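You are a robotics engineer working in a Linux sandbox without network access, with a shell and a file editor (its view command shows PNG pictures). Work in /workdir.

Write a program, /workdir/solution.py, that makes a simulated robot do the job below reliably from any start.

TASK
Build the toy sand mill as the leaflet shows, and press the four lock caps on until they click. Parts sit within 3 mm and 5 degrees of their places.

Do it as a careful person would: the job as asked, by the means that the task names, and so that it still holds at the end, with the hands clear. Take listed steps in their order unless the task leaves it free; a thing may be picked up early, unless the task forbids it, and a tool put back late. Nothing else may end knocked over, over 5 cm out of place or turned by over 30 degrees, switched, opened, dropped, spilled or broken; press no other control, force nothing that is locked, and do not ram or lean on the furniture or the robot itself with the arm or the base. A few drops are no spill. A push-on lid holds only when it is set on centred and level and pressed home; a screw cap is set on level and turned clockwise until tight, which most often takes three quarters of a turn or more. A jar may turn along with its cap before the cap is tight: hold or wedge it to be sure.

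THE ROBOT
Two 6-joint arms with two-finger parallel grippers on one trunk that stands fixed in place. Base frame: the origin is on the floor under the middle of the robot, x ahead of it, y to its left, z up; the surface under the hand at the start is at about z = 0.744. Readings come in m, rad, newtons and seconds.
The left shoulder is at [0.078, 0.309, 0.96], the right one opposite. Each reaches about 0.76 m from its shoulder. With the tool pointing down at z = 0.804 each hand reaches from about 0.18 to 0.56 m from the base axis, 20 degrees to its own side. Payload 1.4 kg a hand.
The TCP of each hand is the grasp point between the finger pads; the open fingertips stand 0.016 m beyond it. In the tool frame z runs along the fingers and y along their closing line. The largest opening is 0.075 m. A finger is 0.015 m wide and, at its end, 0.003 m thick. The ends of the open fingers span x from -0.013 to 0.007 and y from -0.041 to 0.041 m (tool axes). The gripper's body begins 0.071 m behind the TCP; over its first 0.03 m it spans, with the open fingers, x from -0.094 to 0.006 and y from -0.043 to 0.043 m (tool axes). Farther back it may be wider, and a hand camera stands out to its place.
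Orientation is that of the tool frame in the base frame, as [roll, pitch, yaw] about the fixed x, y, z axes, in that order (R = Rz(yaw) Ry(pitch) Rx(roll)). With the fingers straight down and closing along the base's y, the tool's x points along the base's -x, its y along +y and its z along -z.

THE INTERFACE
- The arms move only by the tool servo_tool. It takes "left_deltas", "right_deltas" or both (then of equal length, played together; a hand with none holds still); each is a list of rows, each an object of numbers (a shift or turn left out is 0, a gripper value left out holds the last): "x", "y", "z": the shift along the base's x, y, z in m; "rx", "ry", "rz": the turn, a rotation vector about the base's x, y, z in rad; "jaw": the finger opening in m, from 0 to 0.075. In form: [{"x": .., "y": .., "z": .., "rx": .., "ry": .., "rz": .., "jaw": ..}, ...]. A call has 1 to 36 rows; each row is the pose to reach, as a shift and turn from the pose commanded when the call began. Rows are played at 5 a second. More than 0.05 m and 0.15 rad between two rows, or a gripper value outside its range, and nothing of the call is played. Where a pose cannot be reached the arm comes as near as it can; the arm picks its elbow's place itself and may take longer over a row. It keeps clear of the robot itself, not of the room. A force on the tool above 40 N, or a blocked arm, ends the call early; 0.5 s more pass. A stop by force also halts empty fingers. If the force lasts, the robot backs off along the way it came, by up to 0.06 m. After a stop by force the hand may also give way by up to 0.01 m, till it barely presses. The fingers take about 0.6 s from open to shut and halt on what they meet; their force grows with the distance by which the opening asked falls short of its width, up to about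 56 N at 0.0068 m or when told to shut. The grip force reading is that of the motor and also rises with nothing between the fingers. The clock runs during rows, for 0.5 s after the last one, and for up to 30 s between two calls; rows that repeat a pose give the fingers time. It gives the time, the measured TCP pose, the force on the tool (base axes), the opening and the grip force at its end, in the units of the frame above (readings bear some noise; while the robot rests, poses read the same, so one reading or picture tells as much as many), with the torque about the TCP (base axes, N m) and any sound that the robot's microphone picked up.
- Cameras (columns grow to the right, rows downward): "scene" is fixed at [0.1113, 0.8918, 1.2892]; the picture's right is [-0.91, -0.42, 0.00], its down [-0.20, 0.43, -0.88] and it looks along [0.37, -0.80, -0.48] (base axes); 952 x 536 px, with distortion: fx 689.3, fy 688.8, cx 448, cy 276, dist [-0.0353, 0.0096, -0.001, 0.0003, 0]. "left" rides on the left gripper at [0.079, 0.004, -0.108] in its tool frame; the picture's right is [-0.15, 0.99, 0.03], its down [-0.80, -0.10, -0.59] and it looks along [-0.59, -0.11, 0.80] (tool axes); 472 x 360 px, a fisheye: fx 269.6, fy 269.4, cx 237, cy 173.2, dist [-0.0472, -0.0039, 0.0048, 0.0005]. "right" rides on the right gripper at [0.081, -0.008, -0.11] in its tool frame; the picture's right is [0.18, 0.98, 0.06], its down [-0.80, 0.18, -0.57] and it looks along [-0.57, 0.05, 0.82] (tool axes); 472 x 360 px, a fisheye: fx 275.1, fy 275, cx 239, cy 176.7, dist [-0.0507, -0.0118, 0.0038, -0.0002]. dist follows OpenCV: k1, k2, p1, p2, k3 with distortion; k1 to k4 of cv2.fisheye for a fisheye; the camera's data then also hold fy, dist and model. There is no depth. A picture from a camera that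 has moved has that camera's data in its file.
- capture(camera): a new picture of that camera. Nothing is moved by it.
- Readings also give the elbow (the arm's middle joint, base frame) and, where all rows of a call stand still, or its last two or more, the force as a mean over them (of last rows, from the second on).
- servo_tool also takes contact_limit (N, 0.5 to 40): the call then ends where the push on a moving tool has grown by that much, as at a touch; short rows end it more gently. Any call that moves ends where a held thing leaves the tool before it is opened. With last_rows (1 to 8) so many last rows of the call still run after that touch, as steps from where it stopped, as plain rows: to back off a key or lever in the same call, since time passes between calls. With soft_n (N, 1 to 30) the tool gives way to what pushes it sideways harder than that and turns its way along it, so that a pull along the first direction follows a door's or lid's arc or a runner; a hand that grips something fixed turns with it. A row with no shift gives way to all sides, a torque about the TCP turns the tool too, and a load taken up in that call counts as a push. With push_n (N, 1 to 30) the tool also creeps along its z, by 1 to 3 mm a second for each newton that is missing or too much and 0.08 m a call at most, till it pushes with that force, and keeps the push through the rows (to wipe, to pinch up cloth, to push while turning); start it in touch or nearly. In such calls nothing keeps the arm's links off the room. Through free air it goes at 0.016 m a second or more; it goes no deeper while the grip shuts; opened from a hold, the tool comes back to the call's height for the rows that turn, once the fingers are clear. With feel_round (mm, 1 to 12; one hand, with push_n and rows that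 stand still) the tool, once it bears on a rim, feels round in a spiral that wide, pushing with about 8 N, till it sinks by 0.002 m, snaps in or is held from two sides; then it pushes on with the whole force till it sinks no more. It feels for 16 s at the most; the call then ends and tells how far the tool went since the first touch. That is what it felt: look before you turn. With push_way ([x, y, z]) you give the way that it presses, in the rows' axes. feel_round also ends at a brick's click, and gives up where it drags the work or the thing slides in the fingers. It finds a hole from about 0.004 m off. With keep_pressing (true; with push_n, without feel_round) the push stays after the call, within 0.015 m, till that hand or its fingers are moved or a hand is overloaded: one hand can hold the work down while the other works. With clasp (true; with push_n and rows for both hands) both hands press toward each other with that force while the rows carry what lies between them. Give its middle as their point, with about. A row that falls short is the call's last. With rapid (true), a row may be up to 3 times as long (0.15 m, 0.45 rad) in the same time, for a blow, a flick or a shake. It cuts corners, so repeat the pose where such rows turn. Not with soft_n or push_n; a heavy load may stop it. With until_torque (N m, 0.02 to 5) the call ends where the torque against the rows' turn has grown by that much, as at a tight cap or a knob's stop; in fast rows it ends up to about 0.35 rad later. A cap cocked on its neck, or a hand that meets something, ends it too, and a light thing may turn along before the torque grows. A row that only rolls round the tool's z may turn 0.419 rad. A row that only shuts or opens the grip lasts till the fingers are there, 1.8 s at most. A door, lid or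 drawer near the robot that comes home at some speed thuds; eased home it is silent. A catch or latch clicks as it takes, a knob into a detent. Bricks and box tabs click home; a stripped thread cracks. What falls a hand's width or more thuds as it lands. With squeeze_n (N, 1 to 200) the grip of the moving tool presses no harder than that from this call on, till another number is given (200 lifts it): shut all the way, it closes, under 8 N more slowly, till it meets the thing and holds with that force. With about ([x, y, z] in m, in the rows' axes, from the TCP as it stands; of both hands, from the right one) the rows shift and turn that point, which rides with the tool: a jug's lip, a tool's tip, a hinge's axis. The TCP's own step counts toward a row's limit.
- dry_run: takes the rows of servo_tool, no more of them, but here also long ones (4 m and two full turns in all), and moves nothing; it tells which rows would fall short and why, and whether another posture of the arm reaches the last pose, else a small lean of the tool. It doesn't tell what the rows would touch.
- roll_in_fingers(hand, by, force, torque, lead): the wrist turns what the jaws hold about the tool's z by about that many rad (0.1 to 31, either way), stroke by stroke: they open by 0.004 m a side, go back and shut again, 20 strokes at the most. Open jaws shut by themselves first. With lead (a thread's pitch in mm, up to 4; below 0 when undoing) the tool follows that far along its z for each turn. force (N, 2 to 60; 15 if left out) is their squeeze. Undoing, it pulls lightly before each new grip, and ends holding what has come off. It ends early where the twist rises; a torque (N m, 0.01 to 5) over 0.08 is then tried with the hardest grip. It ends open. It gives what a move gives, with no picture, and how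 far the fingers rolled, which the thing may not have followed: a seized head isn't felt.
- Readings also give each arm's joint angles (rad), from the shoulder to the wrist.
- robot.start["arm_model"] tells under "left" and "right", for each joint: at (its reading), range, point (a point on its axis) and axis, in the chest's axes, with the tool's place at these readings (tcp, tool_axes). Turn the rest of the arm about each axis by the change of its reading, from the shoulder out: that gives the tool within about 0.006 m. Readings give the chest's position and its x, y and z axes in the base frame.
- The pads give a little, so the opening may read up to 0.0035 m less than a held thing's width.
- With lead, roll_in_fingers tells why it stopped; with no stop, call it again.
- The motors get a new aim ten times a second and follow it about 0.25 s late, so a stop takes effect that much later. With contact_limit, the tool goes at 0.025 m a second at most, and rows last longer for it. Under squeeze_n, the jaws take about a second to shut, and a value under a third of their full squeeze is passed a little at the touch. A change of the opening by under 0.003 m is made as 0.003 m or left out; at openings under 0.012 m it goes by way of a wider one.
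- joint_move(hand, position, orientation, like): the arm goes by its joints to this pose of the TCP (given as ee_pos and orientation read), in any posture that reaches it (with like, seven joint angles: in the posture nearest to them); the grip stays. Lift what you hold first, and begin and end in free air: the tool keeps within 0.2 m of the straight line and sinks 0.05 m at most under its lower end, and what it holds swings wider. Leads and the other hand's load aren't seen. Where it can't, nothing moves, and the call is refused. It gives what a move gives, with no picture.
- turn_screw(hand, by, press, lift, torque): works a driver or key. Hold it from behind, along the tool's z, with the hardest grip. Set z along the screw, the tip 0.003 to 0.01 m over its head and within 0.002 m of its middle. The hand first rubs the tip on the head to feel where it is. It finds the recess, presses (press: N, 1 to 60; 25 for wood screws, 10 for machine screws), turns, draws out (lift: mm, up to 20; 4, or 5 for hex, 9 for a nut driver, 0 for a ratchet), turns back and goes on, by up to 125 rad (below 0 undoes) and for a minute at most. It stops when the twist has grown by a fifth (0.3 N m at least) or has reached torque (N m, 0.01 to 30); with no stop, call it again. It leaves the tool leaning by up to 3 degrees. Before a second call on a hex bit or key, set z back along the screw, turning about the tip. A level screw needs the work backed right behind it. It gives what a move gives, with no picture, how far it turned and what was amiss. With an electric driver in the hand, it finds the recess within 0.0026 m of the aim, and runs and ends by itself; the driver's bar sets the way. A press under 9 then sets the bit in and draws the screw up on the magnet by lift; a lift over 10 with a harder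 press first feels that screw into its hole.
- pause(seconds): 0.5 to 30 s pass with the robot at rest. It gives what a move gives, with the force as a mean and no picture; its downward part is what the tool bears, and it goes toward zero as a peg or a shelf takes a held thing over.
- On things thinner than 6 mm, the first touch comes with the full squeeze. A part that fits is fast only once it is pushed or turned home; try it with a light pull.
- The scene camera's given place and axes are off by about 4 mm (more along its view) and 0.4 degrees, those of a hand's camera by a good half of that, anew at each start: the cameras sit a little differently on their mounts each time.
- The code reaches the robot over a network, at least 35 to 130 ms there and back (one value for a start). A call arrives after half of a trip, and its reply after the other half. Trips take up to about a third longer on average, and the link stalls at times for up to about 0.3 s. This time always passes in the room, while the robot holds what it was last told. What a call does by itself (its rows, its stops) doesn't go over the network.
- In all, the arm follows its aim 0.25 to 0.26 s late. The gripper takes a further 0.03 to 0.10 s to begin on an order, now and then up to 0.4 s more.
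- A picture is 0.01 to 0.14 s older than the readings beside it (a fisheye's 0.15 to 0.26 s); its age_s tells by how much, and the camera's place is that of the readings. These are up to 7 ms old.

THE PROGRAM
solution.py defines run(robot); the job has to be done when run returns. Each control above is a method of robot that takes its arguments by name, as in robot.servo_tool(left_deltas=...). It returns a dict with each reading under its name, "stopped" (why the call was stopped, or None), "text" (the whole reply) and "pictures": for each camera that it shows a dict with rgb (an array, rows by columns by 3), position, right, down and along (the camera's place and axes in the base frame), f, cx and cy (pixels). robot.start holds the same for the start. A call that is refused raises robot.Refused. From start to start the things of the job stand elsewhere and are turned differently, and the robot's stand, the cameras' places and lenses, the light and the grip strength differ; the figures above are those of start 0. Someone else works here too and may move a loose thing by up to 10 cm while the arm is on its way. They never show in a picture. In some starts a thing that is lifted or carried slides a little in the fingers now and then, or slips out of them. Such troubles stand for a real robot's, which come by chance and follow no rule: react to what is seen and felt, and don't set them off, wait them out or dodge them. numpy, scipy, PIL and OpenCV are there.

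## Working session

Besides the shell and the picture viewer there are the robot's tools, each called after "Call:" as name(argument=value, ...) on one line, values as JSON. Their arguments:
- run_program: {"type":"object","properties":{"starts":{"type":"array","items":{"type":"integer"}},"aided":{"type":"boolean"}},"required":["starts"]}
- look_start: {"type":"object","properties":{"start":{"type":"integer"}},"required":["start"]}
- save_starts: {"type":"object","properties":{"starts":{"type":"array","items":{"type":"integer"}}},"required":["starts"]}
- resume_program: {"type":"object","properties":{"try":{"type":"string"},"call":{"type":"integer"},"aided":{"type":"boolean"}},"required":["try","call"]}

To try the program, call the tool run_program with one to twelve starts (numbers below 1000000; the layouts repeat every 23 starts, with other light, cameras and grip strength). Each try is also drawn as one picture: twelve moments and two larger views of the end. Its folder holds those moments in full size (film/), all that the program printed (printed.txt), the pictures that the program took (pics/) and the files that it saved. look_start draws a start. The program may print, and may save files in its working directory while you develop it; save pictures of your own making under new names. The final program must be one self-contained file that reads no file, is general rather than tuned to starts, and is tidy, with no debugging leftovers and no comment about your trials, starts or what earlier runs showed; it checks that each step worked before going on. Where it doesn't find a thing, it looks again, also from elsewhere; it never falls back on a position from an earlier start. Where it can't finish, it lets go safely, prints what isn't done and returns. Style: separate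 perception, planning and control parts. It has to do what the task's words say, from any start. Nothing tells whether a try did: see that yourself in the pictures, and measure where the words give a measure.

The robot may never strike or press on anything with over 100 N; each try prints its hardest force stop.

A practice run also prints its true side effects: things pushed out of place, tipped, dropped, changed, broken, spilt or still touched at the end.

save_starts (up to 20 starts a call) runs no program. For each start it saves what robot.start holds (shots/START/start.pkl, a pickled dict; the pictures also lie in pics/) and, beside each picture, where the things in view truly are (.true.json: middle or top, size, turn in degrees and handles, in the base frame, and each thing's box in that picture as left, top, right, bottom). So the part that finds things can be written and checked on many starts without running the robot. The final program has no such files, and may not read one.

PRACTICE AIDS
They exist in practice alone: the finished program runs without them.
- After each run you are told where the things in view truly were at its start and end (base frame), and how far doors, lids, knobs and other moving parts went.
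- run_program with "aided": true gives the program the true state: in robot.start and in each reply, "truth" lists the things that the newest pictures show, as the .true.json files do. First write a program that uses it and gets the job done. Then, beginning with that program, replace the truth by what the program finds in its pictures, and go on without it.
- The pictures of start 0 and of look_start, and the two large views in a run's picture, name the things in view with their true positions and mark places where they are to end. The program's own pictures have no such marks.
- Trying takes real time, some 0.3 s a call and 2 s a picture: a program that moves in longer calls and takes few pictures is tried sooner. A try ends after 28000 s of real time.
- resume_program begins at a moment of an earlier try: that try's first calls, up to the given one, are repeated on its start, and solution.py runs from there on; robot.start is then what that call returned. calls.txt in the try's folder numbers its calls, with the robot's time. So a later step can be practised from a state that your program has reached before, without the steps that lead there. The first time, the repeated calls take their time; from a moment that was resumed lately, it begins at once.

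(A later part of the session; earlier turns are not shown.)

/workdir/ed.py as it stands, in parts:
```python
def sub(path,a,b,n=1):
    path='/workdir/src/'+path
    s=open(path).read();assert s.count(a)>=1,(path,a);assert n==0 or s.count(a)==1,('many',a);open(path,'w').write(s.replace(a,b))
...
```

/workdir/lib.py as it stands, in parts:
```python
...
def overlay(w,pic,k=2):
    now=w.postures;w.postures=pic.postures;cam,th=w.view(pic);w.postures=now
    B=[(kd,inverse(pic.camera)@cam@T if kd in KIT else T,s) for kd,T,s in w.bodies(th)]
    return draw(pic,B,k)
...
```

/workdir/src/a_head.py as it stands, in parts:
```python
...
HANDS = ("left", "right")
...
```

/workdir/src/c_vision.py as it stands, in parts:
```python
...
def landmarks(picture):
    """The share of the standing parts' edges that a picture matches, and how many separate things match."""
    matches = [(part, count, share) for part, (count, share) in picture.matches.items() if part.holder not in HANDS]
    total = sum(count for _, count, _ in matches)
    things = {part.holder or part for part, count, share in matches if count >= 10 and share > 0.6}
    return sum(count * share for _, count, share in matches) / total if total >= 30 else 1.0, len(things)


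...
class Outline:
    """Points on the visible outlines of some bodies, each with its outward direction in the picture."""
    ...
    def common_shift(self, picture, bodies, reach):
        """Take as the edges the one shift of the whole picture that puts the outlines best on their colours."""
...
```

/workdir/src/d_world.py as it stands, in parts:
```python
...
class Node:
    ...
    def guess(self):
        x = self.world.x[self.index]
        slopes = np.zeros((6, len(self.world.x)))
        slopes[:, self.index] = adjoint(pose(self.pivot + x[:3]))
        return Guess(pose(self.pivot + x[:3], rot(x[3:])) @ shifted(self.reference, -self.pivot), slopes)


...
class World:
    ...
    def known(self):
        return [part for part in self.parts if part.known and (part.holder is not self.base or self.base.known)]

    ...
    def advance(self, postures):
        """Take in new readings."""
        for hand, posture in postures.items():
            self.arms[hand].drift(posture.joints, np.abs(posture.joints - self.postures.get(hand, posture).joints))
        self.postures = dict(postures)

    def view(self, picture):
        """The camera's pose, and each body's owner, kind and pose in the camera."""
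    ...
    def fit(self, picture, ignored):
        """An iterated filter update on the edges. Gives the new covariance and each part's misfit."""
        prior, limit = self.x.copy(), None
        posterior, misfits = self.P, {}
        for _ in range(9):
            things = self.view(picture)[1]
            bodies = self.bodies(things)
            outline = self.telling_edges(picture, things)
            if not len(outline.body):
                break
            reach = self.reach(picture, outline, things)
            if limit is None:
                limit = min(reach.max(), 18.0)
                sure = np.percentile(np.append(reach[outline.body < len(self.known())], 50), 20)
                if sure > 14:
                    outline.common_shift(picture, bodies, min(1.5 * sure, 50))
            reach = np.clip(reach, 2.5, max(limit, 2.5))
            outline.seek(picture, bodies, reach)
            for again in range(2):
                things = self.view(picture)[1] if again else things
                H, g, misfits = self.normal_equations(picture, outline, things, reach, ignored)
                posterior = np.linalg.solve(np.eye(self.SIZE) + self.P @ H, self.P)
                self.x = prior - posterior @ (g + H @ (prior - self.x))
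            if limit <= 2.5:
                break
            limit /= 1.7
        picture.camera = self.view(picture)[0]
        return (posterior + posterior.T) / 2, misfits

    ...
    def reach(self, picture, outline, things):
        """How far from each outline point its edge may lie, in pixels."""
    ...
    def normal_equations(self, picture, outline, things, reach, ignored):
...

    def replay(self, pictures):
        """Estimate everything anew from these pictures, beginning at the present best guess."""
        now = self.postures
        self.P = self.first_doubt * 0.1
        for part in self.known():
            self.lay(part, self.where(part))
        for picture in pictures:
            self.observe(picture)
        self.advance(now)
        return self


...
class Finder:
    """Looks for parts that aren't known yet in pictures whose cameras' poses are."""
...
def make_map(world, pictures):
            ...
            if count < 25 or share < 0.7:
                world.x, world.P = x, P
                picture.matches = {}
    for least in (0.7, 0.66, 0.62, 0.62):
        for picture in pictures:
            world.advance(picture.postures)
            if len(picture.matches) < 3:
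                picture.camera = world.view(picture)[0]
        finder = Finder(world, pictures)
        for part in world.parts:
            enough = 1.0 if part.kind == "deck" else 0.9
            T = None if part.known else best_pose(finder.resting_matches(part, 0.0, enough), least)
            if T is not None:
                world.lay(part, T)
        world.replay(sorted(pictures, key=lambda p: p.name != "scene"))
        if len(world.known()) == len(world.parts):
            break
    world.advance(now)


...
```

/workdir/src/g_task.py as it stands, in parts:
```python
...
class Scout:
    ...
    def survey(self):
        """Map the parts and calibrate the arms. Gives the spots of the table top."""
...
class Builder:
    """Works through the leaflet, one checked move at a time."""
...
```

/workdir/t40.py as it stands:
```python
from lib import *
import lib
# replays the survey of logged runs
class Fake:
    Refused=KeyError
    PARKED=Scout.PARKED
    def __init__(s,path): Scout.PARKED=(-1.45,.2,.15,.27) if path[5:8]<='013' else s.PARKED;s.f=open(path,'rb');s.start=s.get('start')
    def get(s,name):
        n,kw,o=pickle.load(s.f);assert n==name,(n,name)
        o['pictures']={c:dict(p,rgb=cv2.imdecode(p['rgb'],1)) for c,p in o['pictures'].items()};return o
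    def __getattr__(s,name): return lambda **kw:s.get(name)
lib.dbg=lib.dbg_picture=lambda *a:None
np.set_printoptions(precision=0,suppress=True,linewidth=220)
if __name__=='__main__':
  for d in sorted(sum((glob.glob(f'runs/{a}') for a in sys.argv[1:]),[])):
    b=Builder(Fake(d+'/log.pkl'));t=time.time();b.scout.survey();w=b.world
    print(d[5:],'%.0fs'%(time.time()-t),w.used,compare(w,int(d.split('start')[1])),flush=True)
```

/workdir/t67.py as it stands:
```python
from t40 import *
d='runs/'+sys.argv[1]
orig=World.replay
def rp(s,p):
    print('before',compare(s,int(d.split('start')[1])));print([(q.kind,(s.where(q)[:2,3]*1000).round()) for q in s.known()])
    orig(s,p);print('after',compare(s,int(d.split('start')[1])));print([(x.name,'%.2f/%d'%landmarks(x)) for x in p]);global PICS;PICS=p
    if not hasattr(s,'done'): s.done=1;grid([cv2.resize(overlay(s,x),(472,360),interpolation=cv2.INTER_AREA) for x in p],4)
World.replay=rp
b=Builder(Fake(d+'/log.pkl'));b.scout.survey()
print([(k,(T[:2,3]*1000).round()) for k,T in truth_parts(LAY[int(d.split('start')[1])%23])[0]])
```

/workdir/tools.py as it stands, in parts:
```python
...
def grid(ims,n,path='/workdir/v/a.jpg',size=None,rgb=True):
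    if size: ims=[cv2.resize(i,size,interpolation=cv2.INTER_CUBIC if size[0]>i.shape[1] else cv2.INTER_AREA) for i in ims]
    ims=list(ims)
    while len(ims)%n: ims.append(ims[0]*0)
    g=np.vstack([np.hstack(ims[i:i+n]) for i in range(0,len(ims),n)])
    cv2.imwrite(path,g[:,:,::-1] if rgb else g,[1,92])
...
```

```bash
cd /workdir && cat src/c_vision.py
```

```text
# ======================================================================================
# Perception: pictures, colours and edges
# ======================================================================================

PAINT = {"base": "blue", "short": "red", "sieve": "red", "small": "orange", "tall": "green", "big": "yellow",
         "hopper": "yellow", "cap": "purple", "deck": "white"}
# Range of hue in degrees, usual chroma, and usual chroma distance from the table top.
COLOURS = {"blue": (195, 246, (-0.41, -0.33), 0.75), "red": (-25, 26, (0.68, 0.08), 0.48),
           "orange": (0, 37, (0.6, 0.22), 0.38), "yellow": (27, 66, (0.47, 0.49), 0.38),
           "green": (80, 160, (-0.19, 0.45), 0.48), "purple": (250, 325, (0.06, -0.42), 0.58)}
USUAL_TABLE = np.array([0.2, 0.16])


def chroma(rgb):
    """Hue and saturation as a point in the plane."""
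    r, g, b = rgb[..., 0], rgb[..., 1], rgb[..., 2]
    top = np.maximum(np.maximum(r, g), b) + 6
    return np.stack([(r - (g + b) / 2) / top, (g - b) * 0.866 / top], -1)


def likeness(colours, paint, table):
    """How much chroma values look like a paint rather than like the table, from 0 to 1."""
    if paint == "white":
        way = unit(np.array([0.04, 0.03]) - table)
        near = np.clip((0.24 - np.linalg.norm(colours - (table + 0.18 * way), axis=-1)) / 0.08, 0, 1)
        return near * np.clip(((colours - table) @ way - 0.05) / 0.06, 0, 1)
    low, high, usual, contrast = COLOURS[paint]
    hue = np.degrees(np.arctan2(colours[..., 1], colours[..., 0]))
    inside = (high - low) / 2 - np.abs(wrap(hue - (low + high) / 2, 360))
    strength = (colours - table) @ unit(usual - table) / contrast
    return np.clip(0.5 + inside / 8, 0, 1) * np.clip((strength - 0.3) / 0.4, 0, 1)


class Picture:
    """A picture, its lens, and the arms' postures when it was taken."""

    def __init__(self, name, data, postures):
        self.name, self.postures = name, dict(postures)
        self.rgb = np.ascontiguousarray(data["rgb"])
        self.height, self.width = self.rgb.shape[:2]
        self.focal = np.array([data["f"], data.get("fy", data["f"])], float)
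        self.middle = np.array([data["cx"], data["cy"]], float)
        self.dist = np.array(data.get("dist", np.zeros(5)), float)
        self.fisheye = data.get("model") == "fisheye"
        u, _, vt = np.linalg.svd(np.array([data["right"], data["down"], data["along"]], float).T)
        self.stated = self.camera = pose(data["position"], u @ vt)
        self.table = USUAL_TABLE
        self.matches = {}

    def project(self, points):
        k = self.dist
        if self.fisheye:
            r = np.hypot(points[:, 0], points[:, 1]) + 1e-12
            angle = np.arctan2(r, points[:, 2])
            a = np.minimum(angle, 1.3) ** 2
            flat = points[:, :2] * (angle * (1 + a * (k[0] + a * (k[1] + a * (k[2] + a * k[3])))) / r)[:, None]
        else:
            x, y = (points[:, :2] / np.maximum(points[:, 2:], 1e-3)).T
            a = np.minimum(x * x + y * y, 1.5)
            gain = 1 + a * (k[0] + a * (k[1] + a * k[4]))
            flat = np.c_[x * gain + 2 * k[2] * x * y + k[3] * (a + 2 * x * x),
                         y * gain + k[2] * (a + 2 * y * y) + 2 * k[3] * x * y]
        return flat * self.focal + self.middle

    def rays(self, pixels):
        flat = (np.asarray(pixels, float) - self.middle) / self.focal
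        k = self.dist
        if self.fisheye:
            r = np.hypot(flat[:, 0], flat[:, 1]) + 1e-12
            angle = r
            for _ in range(6):
                a = np.minimum(angle, 1.3) ** 2
                angle = r / (1 + a * (k[0] + a * (k[1] + a * (k[2] + a * k[3]))))
            return np.c_[flat * (np.sin(angle) / r)[:, None], np.cos(angle)]
        guess = np.c_[flat, np.ones(len(flat))]
        for _ in range(4):
            guess[:, :2] += flat - (self.project(guess) - self.middle) / self.focal
        return unit(guess)

    def locate(self, points):
        """Pixels of points in the room."""
        return self.project(apply(inverse(self.camera), points))

    def inside(self, pixels, margin=3):
        u, v = pixels[..., 0], pixels[..., 1]
        ok = (u > margin) & (v > margin) & (u < self.width - 1 - margin) & (v < self.height - 1 - margin)
        if self.fisheye:
            ok &= np.hypot(u - self.middle[0], v - self.middle[1]) < 0.94 * self.focal[0] - margin
        return ok

    def sample(self, pixels):
        return cv2.remap(self.rgb, pixels.astype(np.float32), None, cv2.INTER_LINEAR,
                         borderMode=cv2.BORDER_REPLICATE).astype(np.float32)

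    def table_tint(self, spot):
        """The chroma of the table top around a spot on it, or None if too little of it shows."""
        pixels = self.locate(spot + level(np.vstack([circle(r, 60) for r in np.arange(0.08, 0.22, 0.015)]), 0))
        rgb = self.sample(pixels[None])[0][self.inside(pixels)]
        colours = chroma(rgb)
        plausible = (np.linalg.norm(colours - USUAL_TABLE, axis=1) < 0.19) & (rgb.max(1) > 100)
        return np.median(colours[plausible], 0) if plausible.sum() > 60 else None


def shown(pictures, part):
    """True or False where pictures tell whether a part is where it is believed to be, else None.
    Parts of the mill hide each other, so for them one good view is enough."""
    counts, shares = np.array([picture.matches.get(part, (0, 0.0)) for picture in pictures]).T
    if part.built and np.any((counts >= 15) & (shares >= 0.55)):
        return True
    return None if counts.sum() < 10 else bool(counts @ shares >= 0.55 * counts.sum())


def landmarks(picture):
    """The share of the standing parts' edges that a picture matches, and how many separate things match."""
    matches = [(part, count, share) for part, (count, share) in picture.matches.items() if part.holder not in HANDS]
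    total = sum(count for _, count, _ in matches)
    things = {part.holder or part for part, count, share in matches if count >= 10 and share > 0.6}
    return sum(count * share for _, count, share in matches) / total if total >= 30 else 1.0, len(things)


def first_hits(bodies, rays):
    """Index of and distance to the nearest body on each ray. A body is (kind, pose in the camera, scale)."""
    def cone(to, radius):
        reach = to @ to - radius ** 2
        return math.sqrt(reach) if reach > 0 else -np.inf

    which, depth = np.full(len(rays), -1), np.full(len(rays), np.inf)
    for index, (kind, T, scale) in enumerate(bodies):
        shape = SHAPES[kind]
        eye = -T[:3, :3].T @ T[:3, 3] / scale
        near = np.flatnonzero(rays @ (T[:3, :3] @ (shape.centre - eye)) > cone(shape.centre - eye, shape.radius))
        if not len(near):
            continue
        local = rays[near] @ T[:3, :3]
        for piece in shape.pieces:
            some = np.flatnonzero(local @ (piece.centre - eye) > cone(piece.centre - eye, piece.radius))
            if not len(some):
                continue
            height = piece.planes[:, :3] @ eye + piece.planes[:, 3]
            front = height > 0
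            if not front.any():
                continue
            nearness = (piece.planes[:, :3] / -height[:, None]) @ local[some].T
            enter, leave = nearness[front].min(0), nearness[~front].max(0)
            hit = (enter > 0) & (enter >= leave)
            rows, distance = near[some[hit]], scale / enter[hit]
            closer = distance < depth[rows]
            which[rows[closer]], depth[rows[closer]] = index, distance[closer]
    return which, depth


def loops(shape, eye):
    """The closed outlines of a shape as seen from a point, each with its wall's depth if it is a mark, else -1."""
    for piece in shape.pieces:
        if piece.edged:
            way = piece.centre - eye
            way /= math.sqrt(way @ way)
            side = skew(way)[:, 2 if abs(way[2]) < 0.9 else 0]
            seen = (piece.corners - eye) @ np.array([side, skew(way) @ side, way]).T
            if seen[:, 2].min() > 0.005:
                flat = (seen[:, :2] / seen[:, 2:]).astype(np.float32)
                yield piece.corners[cv2.convexHull(flat, clockwise=False, returnPoints=False)[:, 0]], -1
    yield from (mark for mark in shape.marks if eye[2] > mark[0][0, 2])


class Outline:
    """Points on the visible outlines of some bodies, each with its outward direction in the picture."""

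    def __init__(self, picture, bodies, wanted, spacing=3.0):
        rows = [(np.zeros(0, int), np.zeros(0)) + (np.zeros((0, 3)),) * 4]
        for index in wanted:
            kind, T, scale = bodies[index]
            for local, ahead, wall in self.trace(picture, SHAPES[kind], T, scale, spacing):
                rows.append((np.full(len(local), index), np.full(len(local), wall), local,
                             *(apply(T, p * scale) for p in (local, ahead, local - max(wall, 0) / 2 * EZ))))
        self.body, wall, self.local, self.point, ahead, below = (np.concatenate(c) for c in zip(*rows))
        self.pixel, self.is_mark = picture.project(self.point), wall >= 0
        along = unit(picture.project(ahead) - self.pixel)
        self.normal = np.c_[along[:, 1], -along[:, 0]]
        # Where a mark's wall shows, the light decides whether its top or its foot makes the edge.
        self.vague = np.maximum(((picture.project(below) - self.pixel) * self.normal).sum(1), 0)
        walled = self.vague > 0
        self.local[walled, 2] -= wall[walled] / 2
        self.point[walled], self.pixel[walled] = below[walled], picture.project(below[walled])
        self.keep(picture.inside(self.pixel, 4) & (self.point[:, 2] > 0.01))
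        self.keep(self.visible(picture, bodies))

    @staticmethod
    def trace(picture, shape, T, scale, spacing):
        centre = apply(T, shape.centre * scale)
        size = 1.2 * shape.radius / np.linalg.norm(centre) * picture.focal[0]
        if not picture.inside(picture.project(centre[None]), -size)[0]:
            return
        eye = -T[:3, :3].T @ T[:3, 3] / scale
        for loop, wall in loops(shape, eye):
            loop = np.concatenate([loop, loop[:1]])
            length = np.linalg.norm(np.diff(unit(loop - eye), axis=0), axis=1) * picture.focal[0] + 1e-9
            ends = np.cumsum(length)
            count = max(int(ends[-1] / spacing), 4)
            at = (np.arange(count) + 0.5) * ends[-1] / count
            k = np.searchsorted(ends, at)
            pace = (loop[k + 1] - loop[k]) / length[k, None]
            local = loop[k + 1] - pace * (ends[k] - at)[:, None]
            yield local, local + 0.05 * pace, wall

    def visible(self, picture, bodies):
        """Which points are neither hidden nor in front of something of the same colour."""
        offsets = np.array([-3.0, -0.8, 1.0, 3.0])
        probes = self.pixel + self.normal * offsets[:, None, None]
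        which, depth = (a.reshape(4, -1) for a in first_hits(bodies, picture.rays(probes.reshape(-1, 2))))
        paints = np.array([PAINT.get(b[0], "dark").replace("orange", "red") for b in bodies] + [""])
        distance = np.linalg.norm(self.point, axis=1)
        own = (which[1] == self.body) & ((which[0] == self.body) | (depth[0] > distance))
        clear = ((paints[which[2:]] != paints[self.body]) & (depth[2:] > distance - 0.006)).all(0)
        on_face = (depth > distance - 0.002 - 4 * np.abs(offsets[:, None]) * distance / picture.focal[0]).all(0)
        on_tip = (paints[self.body] != "dark") | (self.local[:, 2] > np.where(self.local[:, 0] < -0.01, -0.02, -0.008))
        return own & on_tip & np.where(self.is_mark, on_face, clear)

    def keep(self, mask):
        for name, value in list(vars(self).items()):
            setattr(self, name, value[mask])

    def profiles(self, picture, offsets):
        spots = self.pixel[:, None] + self.normal[:, None] * offsets[..., None]
        along = np.c_[-self.normal[:, 1], self.normal[:, 0]][:, None] * 0.6
        return (picture.sample(spots + along) + picture.sample(spots - along)) / 2

    def seek(self, picture, bodies, reach):
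        """Find each point's edge within its reach (pixels): its weight, and the plane of sight that holds it."""
        self.weight, self.plane = np.zeros(0), np.zeros((0, 3))
        if not len(self.body):
            return
        paints = np.array([PAINT.get(b[0], "dark") for b in bodies])[self.body]
        rough, clearness = self.colour_step(picture, paints, reach + self.vague)
        found, steepness = self.steepest(picture, rough, (paints != "dark") & (paints != "white"))
        edge = self.pixel + self.normal * found[:, None]
        self.weight = np.clip((clearness - 0.2) / 0.3, 0, 1) * np.clip(steepness / 6, 0, 1) * picture.inside(edge)
        beside = edge + np.c_[-self.normal[:, 1], self.normal[:, 0]] * 0.5
        self.plane = unit(np.cross(picture.rays(beside), picture.rays(edge)))
        self.plane *= picture.focal[0] / np.linalg.norm(self.point, axis=1, keepdims=True)

    def colour_step(self, picture, paints, reach):
        """Where along each normal the body's colour ends, and how clearly."""
        half = int(math.ceil(reach.max()))
        offsets = np.arange(-half - 3.0, half + 4.0)
        rgb = self.profiles(picture, offsets[None])
        like = np.zeros(rgb.shape[:2])
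        for paint in np.unique(paints):
            some = rgb[paints == paint]
            if paint == "dark":
                light = some.max(2)
                value = np.clip(1.5 - (light - np.minimum(light.min(1, keepdims=True), 100)) / 35, 0, 1)
            else:
                value = likeness(chroma(some), paint, picture.table)
            if paint == "white":
                light = np.log(some.min(2) + 8)
                brightest = ndimage.maximum_filter1d(light * (value > 0.5), 9, axis=1)
                value *= np.clip(1.15 + (light - brightest) / 0.35, 0, 1)
            like[paints == paint] = value
        steps = ndimage.correlate1d(like, np.array([1, 1, 1, 0, -1, -1, -1]) / 3, axis=1)[:, 3:-3]
        share = offsets[3:-3] / reach[:, None]
        best = (steps * (1 - 0.5 * share ** 2) - 9 * (np.abs(share) > 1)).argmax(1)
        return offsets[3:-3][best], steps[np.arange(len(best)), best]

    def steepest(self, picture, rough, coloured):
        """The edge to a fraction of a pixel. On coloured bodies, mere shading counts for little."""
        offsets = np.arange(-8, 9) * 0.5
        rgb = self.profiles(picture, rough[:, None] + offsets)
        own = rgb[:, 2:5].mean(1)
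        change, shade = rgb[:, -5:-2].mean(1) - own, unit(own)
        change -= 0.75 * coloured[:, None] * shade * (change * shade).sum(1, keepdims=True)
        signal = np.einsum("nkc,nc->nk", rgb, unit(change))
        slope = signal[:, 2:] - signal[:, :-2]
        window = slope[:, 3:-3].argmax(1)[:, None] + np.arange(7)
        slope = np.take_along_axis(slope, window, 1)
        mass = np.maximum(slope - 0.4 * slope[:, 3:4], 0) + 1e-6
        return rough + (mass * offsets[1:-1][window]).sum(1) / mass.sum(1), slope[:, 3]

    def equations(self, index, T, scale, swell, spread):
        """One body's residuals in pixels, their slopes by its twist, scale and swell, their weights for a robust
        fit with this spread, and how well each point is matched."""
        own = self.body == index
        arm = self.local[own] @ T[:3, :3].T
        point, plane = arm * scale + T[:3, 3], self.plane[own]
        slopes = np.c_[plane, np.cross(point, plane), (plane * arm).sum(1), np.ones(len(point))]
        residual, vague = (plane * point).sum(1) + swell, self.vague[own]
        weight = self.weight[own] / (spread ** 2 + residual ** 2 + (3 * vague) ** 2)
        return residual, slopes, weight, self.weight[own] * (np.abs(residual) < 2.2 * spread + vague)

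    def common_shift(self, picture, bodies, reach):
        """Take as the edges the one shift of the whole picture that puts the outlines best on their colours."""
        paints = np.array([PAINT.get(b[0], "dark") for b in bodies])[self.body]
        colours = chroma(cv2.blur(picture.rgb, (5, 5)).astype(np.float32))
        steps = np.arange(-reach, reach + 1, 2.5)
        shifts = np.stack(np.meshgrid(steps, steps), -1).reshape(-1, 1, 2)
        score = -4 * (shifts[:, 0] ** 2).sum(1) / reach ** 2
        for paint in set(paints) & set(COLOURS):
            like = likeness(colours, paint, picture.table).astype(np.float32)
            for sign in (1, -1):
                spots = (self.pixel - sign * 3.5 * self.normal)[paints == paint] + shifts
                score += sign * cv2.remap(like, spots.astype(np.float32), None, cv2.INTER_NEAREST,
                                          borderMode=cv2.BORDER_REPLICATE).sum(1)
        self.pixel = self.pixel + shifts[score.argmax()] * (paints != "dark")[:, None]
```

```bash
cd /workdir && cat > t68.py <<'E'
from t40 import *
d='runs/'+sys.argv[1]
orig=World.observe
IM=[]
def ob(s,p,w=()):
    if p.name==sys.argv[2]: IM.append(cv2.resize(overlay(s,p),(472,360),interpolation=cv2.INTER_AREA))
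    orig(s,p,w);print(p.name,p.matches.get(s.base),p.table)
    if p.name==sys.argv[2]: IM.append(cv2.resize(overlay(s,p),(472,360),interpolation=cv2.INTER_AREA))
World.observe=ob
cs=Outline.common_shift
def c2(s,p,b,r):
    a=s.pixel.copy();cs(s,p,b,r);print('   shift',r,(s.pixel-a)[0])
Outline.common_shift=c2
def rp(s,p):
    grid(IM,4);sys.exit()
World.replay=rp
np.set_printoptions(precision=2)
b=Builder(Fake(d+'/log.pkl'));b.scout.survey()
E
python3 t68.py 014_start27 right
```

```text
   shift 35.600361285166194 [ 1.9 -0.6]
scene (100, np.float64(1.0)) [0.26 0.27]
   shift 35.31480096912496 [2.19 4.69]
scene (100, np.float64(1.0)) [0.26 0.27]
   shift 35.600361285166194 [ 1.9 -0.6]
scene (100, np.float64(1.0)) [0.26 0.27]
   shift 50 [20. 40.]
   shift 50 [20. 40.]
   shift 50 [22.5 40. ]
   shift 50 [20. 40.]
right (91, np.float64(0.0)) [0.26 0.23]
   shift 50 [17.5 -7.5]
   shift 50 [17.5 -7.5]
   shift 50 [17.5 -7.5]
   shift 50 [17.5 -7.5]
left (97, np.float64(0.020618556701030927)) [0.29 0.3 ]
   shift 50 [ 12.5 -10. ]
left (92, np.float64(1.0)) [0.29 0.3 ]
   shift 50 [ 7.5 30. ]
   shift 50 [ 7.5 30. ]
   shift 50 [ 7.5 30. ]
   shift 50 [ 7.5 30. ]
right (72, np.float64(0.0)) [0.26 0.23]
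   shift 50 [22.5 17.5]
   shift 50 [22.5 17.5]
   shift 50 [25.  17.5]
   shift 50 [22.5 17.5]
right (43, np.float64(0.0)) [0.26 0.23]
left (53, np.float64(1.0)) [0.29 0.3 ]
left (88, np.float64(1.0)) [0.29 0.3 ]
left (43, np.float64(0.9767441860465116)) [0.29 0.3 ]
   shift 50 [ 0. 20.]
   shift 50 [ 0. 20.]
   shift 50 [ 0. 20.]
   shift 50 [ 0. 20.]
right (64, np.float64(0.0)) [0.26 0.23]
   shift 50 [ 2.5 27.5]
right (27, np.float64(0.0)) [0.26 0.23]
left (42, np.float64(1.0)) [0.29 0.3 ]
   shift 50 [0. 0.]
right None [0.26 0.23]
```

View /workdir/v/a.jpg

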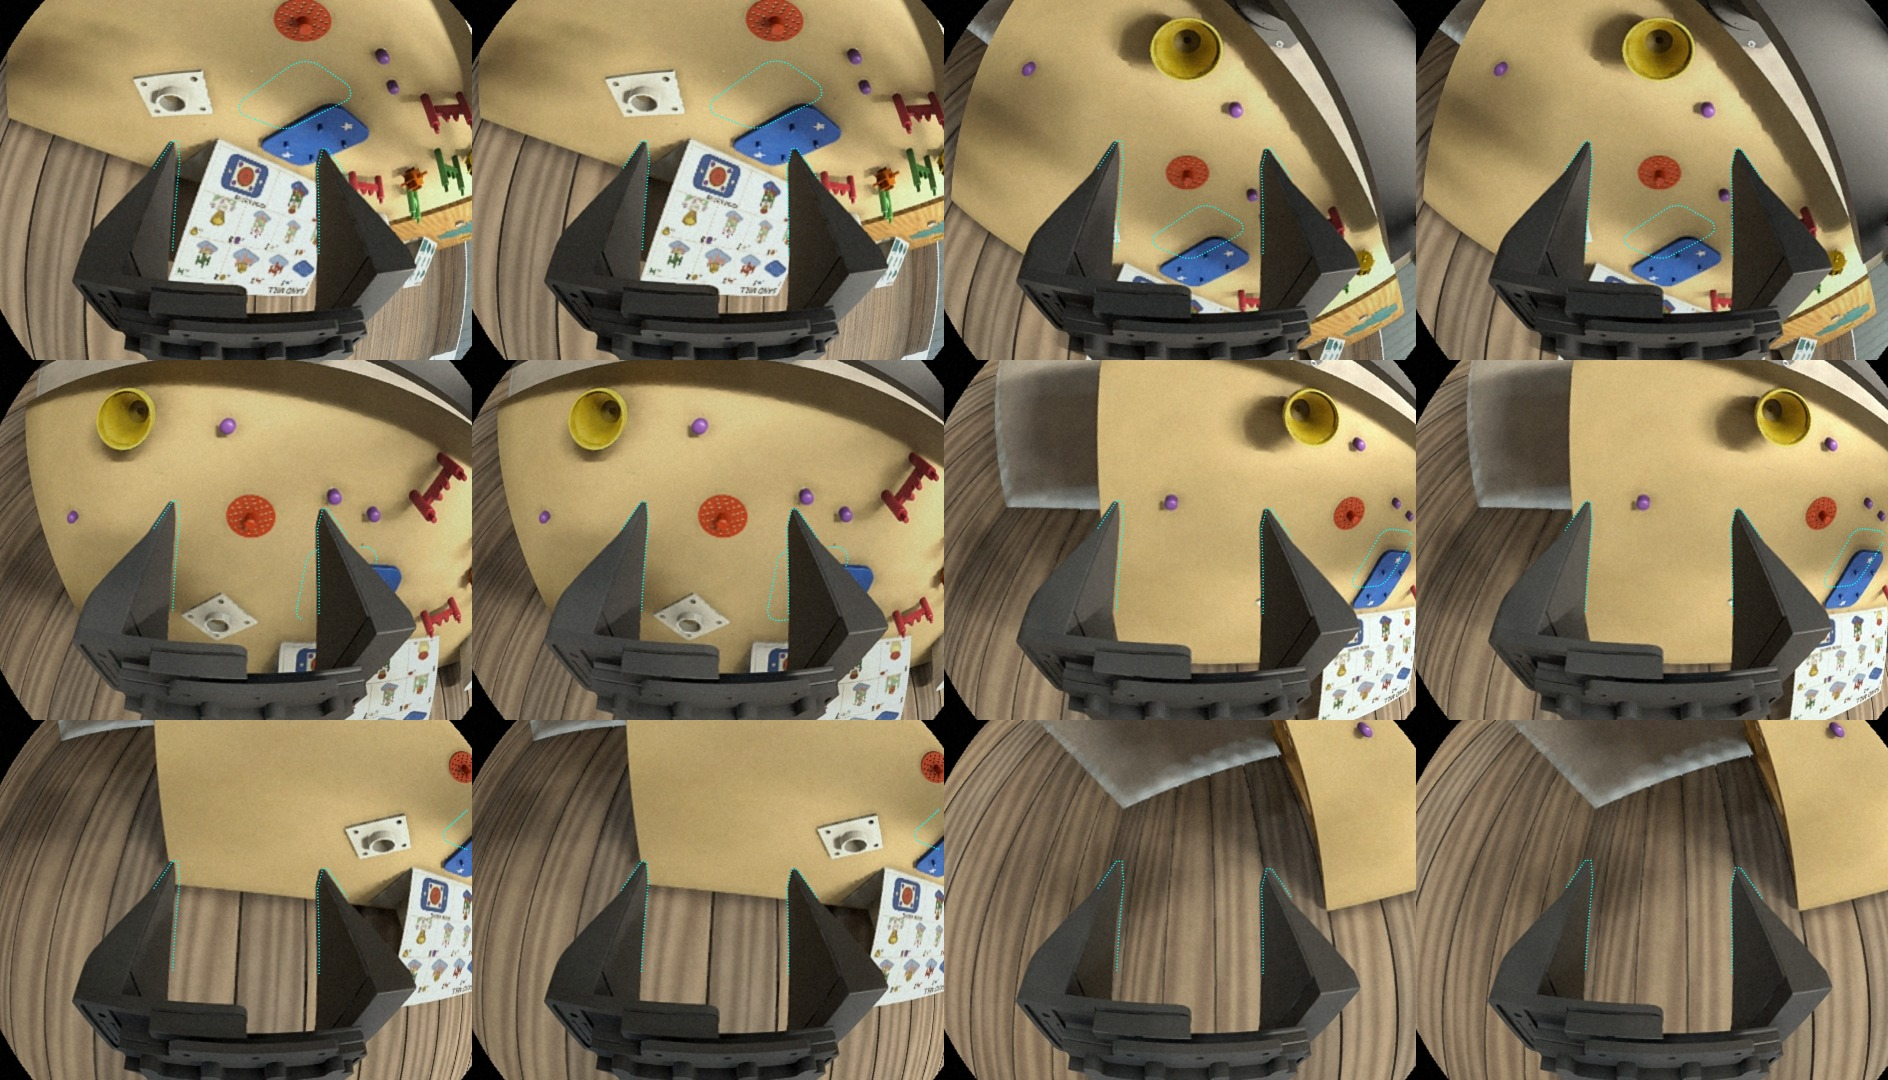

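```bash
cd /workdir && cat ed.py && python3 - <<'E'
from ed import *
sub('c_vision.py','''        """Take as the edges the one shift of the whole picture that puts the outlines best on their colours."""''','''        """Seek the edges at the one shift of the whole picture that puts the outlines best on their colours.
        Gives its length."""''')
sub('c_vision.py','''        self.pixel = self.pixel + shifts[score.argmax()] * (paints != "dark")[:, None]''','''        self.pixel = self.pixel + shifts[score.argmax()] * (paints != "dark")[:, None]
        return np.linalg.norm(shifts[score.argmax()])''')
sub('d_world.py','''            reach = self.reach(picture, outline, things)
            if limit is None:''','''            reach, shift = self.reach(picture, outline, things), 0.0
            if limit is None:''')
sub('d_world.py','''                    outline.common_shift(picture, bodies, min(1.5 * sure, 50))''','''                    shift = outline.common_shift(picture, bodies, min(1.5 * sure, 65))''')
sub('d_world.py','''            for again in range(2):
                things = self.view(picture)[1] if again else things
                H, g, misfits = self.normal_equations(picture, outline, things, reach, ignored)''','''            for again, allowance in enumerate((2 * shift, 0.0)):
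                things = self.view(picture)[1] if again else things
                H, g, misfits = self.normal_equations(picture, outline, things, reach + allowance, ignored)''')
E
python3 t68.py 014_start27 right; python3 t67.py 014_start27
```

```text
def sub(path,a,b,n=1):
    path='/workdir/src/'+path
    s=open(path).read();assert s.count(a)>=1,(path,a);assert n==0 or s.count(a)==1,('many',a);open(path,'w').write(s.replace(a,b))
def between(path,a,b,new):
    """Replace from the start of a up to (not including) b; b None = to the end."""
    path='/workdir/src/'+path
    s=open(path).read();i=s.index(a);j=len(s) if b is None else s.index(b,i+1);open(path,'w').write(s[:i]+new+s[j:])
   shift 35.600361285166194 [ 1.9 -0.6]
before missing [] dz 1.3 ds -0.0019 gauge 2.1mm 1.0024 worst 2.2 mm (deck) yaw 0.8
[('base', array([534., 224.])), ('tall', array([452., 602.])), ('tall', array([314., 464.])), ('short', array([280., 249.])), ('short', array([532., 438.])), ('hopper', array([ 264., -138.])), ('sieve', array([395.,  15.])), ('big', array([233., 502.])), ('small', array([420., 488.])), ('deck', array([615., -12.])), ('cap', array([357., 177.])), ('cap', array([344., 115.])), ('cap', array([276., -27.])), ('cap', array([ 431., -270.]))]
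after missing [] dz 1.7 ds -0.0047 gauge 2.1mm 1.0034 worst 0.7 mm (base) yaw 0.5
[('scene', '0.97/13'), ('left', '0.94/11'), ('right', '0.97/10'), ('left', '0.97/11'), ('left', '0.98/7'), ('left', '0.99/5'), ('left', '0.99/3'), ('left', '0.96/4'), ('right', '0.89/6'), ('right', '0.87/8'), ('right', '0.96/10'), ('right', '1.00/3'), ('right', '1.00/1')]
[('base', array([535., 224.])), ('short', array([531., 437.])), ('short', array([281., 247.])), ('big', array([232., 501.])), ('tall', array([452., 602.])), ('tall', array([315., 463.])), ('small', array([420., 488.])), ('deck', array([616., -13.])), ('hopper', array([ 266., -141.])), ('sieve', array([398.,  13.])), ('cap', array([ 435., -272.])), ('cap', array([358., 175.])), ('cap', array([279., -31.])), ('cap', array([346., 112.]))]Traceback (most recent call last):
  File "/workdir/t68.py", line 18, in <module>
    b=Builder(Fake(d+'/log.pkl'));b.scout.survey()
                                  ~~~~~~~~~~~~~~^^
  File "/workdir/src/g_task.py", line 60, in survey
    make_map(world, pictures)
    ~~~~~~~~^^^^^^^^^^^^^^^^^
  File "/workdir/src/d_world.py", line 735, in make_map
    seed = find_base(world, pictures)
  File "/workdir/src/d_world.py", line 718, in find_base
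    world.observe(picture)
    ~~~~~~~~~~~~~^^^^^^^^^
  File "/workdir/t68.py", line 7, in ob
    orig(s,p,w);print(p.name,p.matches.get(s.base),p.table)
    ~~~~^^^^^^^
  File "/workdir/src/d_world.py", line 316, in observe
    fitted = self.fit(picture, [])
  File "/workdir/src/d_world.py", line 376, in fit
    for again, allowance in enumerate((2 * shift, 0.0)):
                                       ~~^~~~~~~
TypeError: unsupported operand type(s) for *: 'int' and 'NoneType'
```

```bash
cd /workdir && grep -n "replay(" src/[a-h]_*.py && python3 - <<'E'
from ed import *
sub('d_world.py','''    def replay(self, pictures):
        """Estimate everything anew from these pictures, beginning at the present best guess."""
        now = self.postures
        self.P = self.first_doubt * 0.1''','''    def replay(self, pictures, doubt):
        """Estimate everything anew from these pictures, beginning at the present best guess."""
        now = self.postures
        self.P = self.first_doubt * doubt''')
sub('d_world.py','''        self.advance(now)
        return self
''','''        self.advance(now)
''')
sub('d_world.py','''        finder = Finder(world, pictures)
        for part in world.parts:''','''        aligned = {picture.name for picture in pictures if landmarks(picture)[1]}
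        finder = Finder(world, [picture for picture in pictures if picture.name in aligned])
        for part in world.parts:''')
sub('d_world.py','''        world.replay(sorted(pictures, key=lambda p: p.name != "scene"))
        if len(world.known()) == len(world.parts):''','''        calibrated = aligned >= set(HANDS)
        world.replay(sorted(pictures, key=lambda p: (p.name != "scene", p.name not in aligned)), 0.1 if calibrated else 1.0)
        if calibrated and len(world.known()) == len(world.parts):''')
E
ls runs | cut -c1-3 | uniq -c; (timeout 560 python3 t40.py '011*' '012*' '013*' '014*' > o1 2>&1 &) ; timeout 560 python3 t40.py '015*' '016*' > o2 2>&1; sleep 5; cat o1 o2
```

```text
src/d_world.py:468:    def replay(self, pictures):
src/d_world.py:758:        world.replay(sorted(pictures, key=lambda p: p.name != "scene"))
      1 003
      1 004
      3 005
      1 007
      2 008
      6 009
      8 010
      8 011
      6 012
      8 013
      8 014
      8 015
      8 016
      4 017
011_start12 7s 220 missing [] dz 0.4 ds 0.0063 gauge 2.9mm 0.9948 worst 1.0 mm (hopper) yaw 0.9
011_start13 9s 220 missing [] dz -2.6 ds 0.0045 gauge 3.3mm 0.9986 worst 1.4 mm (hopper) yaw 0.6
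011_start14 7s 220 missing [] dz -2.8 ds 0.0020 gauge 4.5mm 0.9963 worst 1.0 mm (hopper) yaw 1.3
011_start15 8s 220 missing [] dz 3.9 ds -0.0045 gauge 1.5mm 1.0057 worst 0.8 mm (hopper) yaw 0.5
011_start18 8s 220 missing [] dz 1.0 ds -0.0003 gauge 1.1mm 0.9999 worst 0.7 mm (cap) yaw 0.6
011_start20 7s 220 missing [] dz 1.6 ds 0.0044 gauge 5.5mm 0.9986 worst 0.8 mm (sieve) yaw 0.4
011_start21 7s 220 missing [] dz -3.2 ds 0.0047 gauge 1.0mm 0.9965 worst 0.7 mm (hopper) yaw 0.9
011_start22 10s 220 missing [] dz 4.0 ds -0.0072 gauge 6.0mm 1.0050 worst 0.8 mm (big) yaw 0.4
012_start12 6s 220 missing [] dz 1.2 ds 0.0051 gauge 2.4mm 0.9964 worst 1.0 mm (hopper) yaw 1.7
012_start13 9s 220 missing [] dz -2.4 ds 0.0035 gauge 2.5mm 0.9998 worst 1.5 mm (hopper) yaw 0.7
012_start16 8s 220 missing [] dz 0.3 ds 0.0028 gauge 11.1mm 0.9952 worst 0.9 mm (hopper) yaw 1.0
012_start18 8s 220 missing [] dz 1.2 ds -0.0009 gauge 0.7mm 1.0005 worst 0.6 mm (base) yaw 0.6
012_start22 8s 220 missing [] dz 4.1 ds -0.0079 gauge 6.1mm 1.0054 worst 0.7 mm (tall) yaw 0.4
012_start40 7s 220 missing [] dz -2.1 ds 0.0043 gauge 6.1mm 0.9939 worst 0.7 mm (hopper) yaw 0.6
013_start23 8s 220 missing [] dz -0.2 ds -0.0036 gauge 1.1mm 1.0013 worst 1.1 mm (big) yaw 1.1
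013_start24 8s 220 missing [] dz 1.7 ds -0.0046 gauge 4.5mm 1.0017 worst 0.6 mm (hopper) yaw 0.4
015_start28 8s 220 missing [] dz 3.9 ds 0.0034 gauge 5.6mm 0.9989 worst 0.6 mm (short) yaw 0.6
015_start34 10s 220 missing [] dz 1.3 ds 0.0049 gauge 4.3mm 0.9965 worst 1.0 mm (hopper) yaw 0.7
015_start51 9s 220 missing [] dz 1.1 ds 0.0054 gauge 4.3mm 0.9967 worst 0.6 mm (short) yaw 0.6
015_start54 6s 220 missing [] dz 2.4 ds -0.0018 gauge 0.8mm 1.0035 worst 1.2 mm (big) yaw 0.7
015_start57 9s 220 missing [] dz 1.9 ds 0.0012 gauge 6.2mm 0.9990 worst 1.3 mm (hopper) yaw 1.3
015_start62 7s 220 missing [] dz -0.2 ds 0.0096 gauge 7.6mm 0.9898 worst 1.0 mm (hopper) yaw 0.8
015_start80 12s 220 missing [] dz 4.4 ds -0.0030 gauge 2.3mm 1.0043 worst 1.1 mm (small) yaw 0.8
015_start86 8s 220 missing [] dz -2.0 ds 0.0032 gauge 1.3mm 0.9942 worst 0.9 mm (hopper) yaw 0.4
016_start0 7s 220 missing [] dz -0.5 ds 0.0038 gauge 4.3mm 0.9951 worst 1.1 mm (big) yaw 0.6
016_start1 8s 220 missing [] dz 1.4 ds -0.0053 gauge 1.4mm 1.0021 worst 0.6 mm (cap) yaw 1.7
016_start2 8s 220 missing [] dz 1.6 ds -0.0038 gauge 2.5mm 1.0046 worst 0.6 mm (cap) yaw 1.2
016_start3 6s 220 missing [] dz 0.1 ds 0.0048 gauge 7.1mm 0.9929 worst 0.9 mm (tall) yaw 0.7
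016_start4 8s 220 missing [] dz -0.1 ds -0.0068 gauge 7.7mm 1.0054 worst 0.8 mm (cap) yaw 0.5
016_start6 7s 220 missing [] dz 0.3 ds 0.0019 gauge 4.4mm 1.0017 worst 0.7 mm (sieve) yaw 0.6
016_start7 7s 220 missing [] dz -2.5 ds 0.0105 gauge 3.9mm 0.9925 worst 0.7 mm (cap) yaw 1.1
016_start9 7s 220 missing [] dz 0.4 ds -0.0027 gauge 1.4mm 1.0048 worst 0.8 mm (short) yaw 0.6
```

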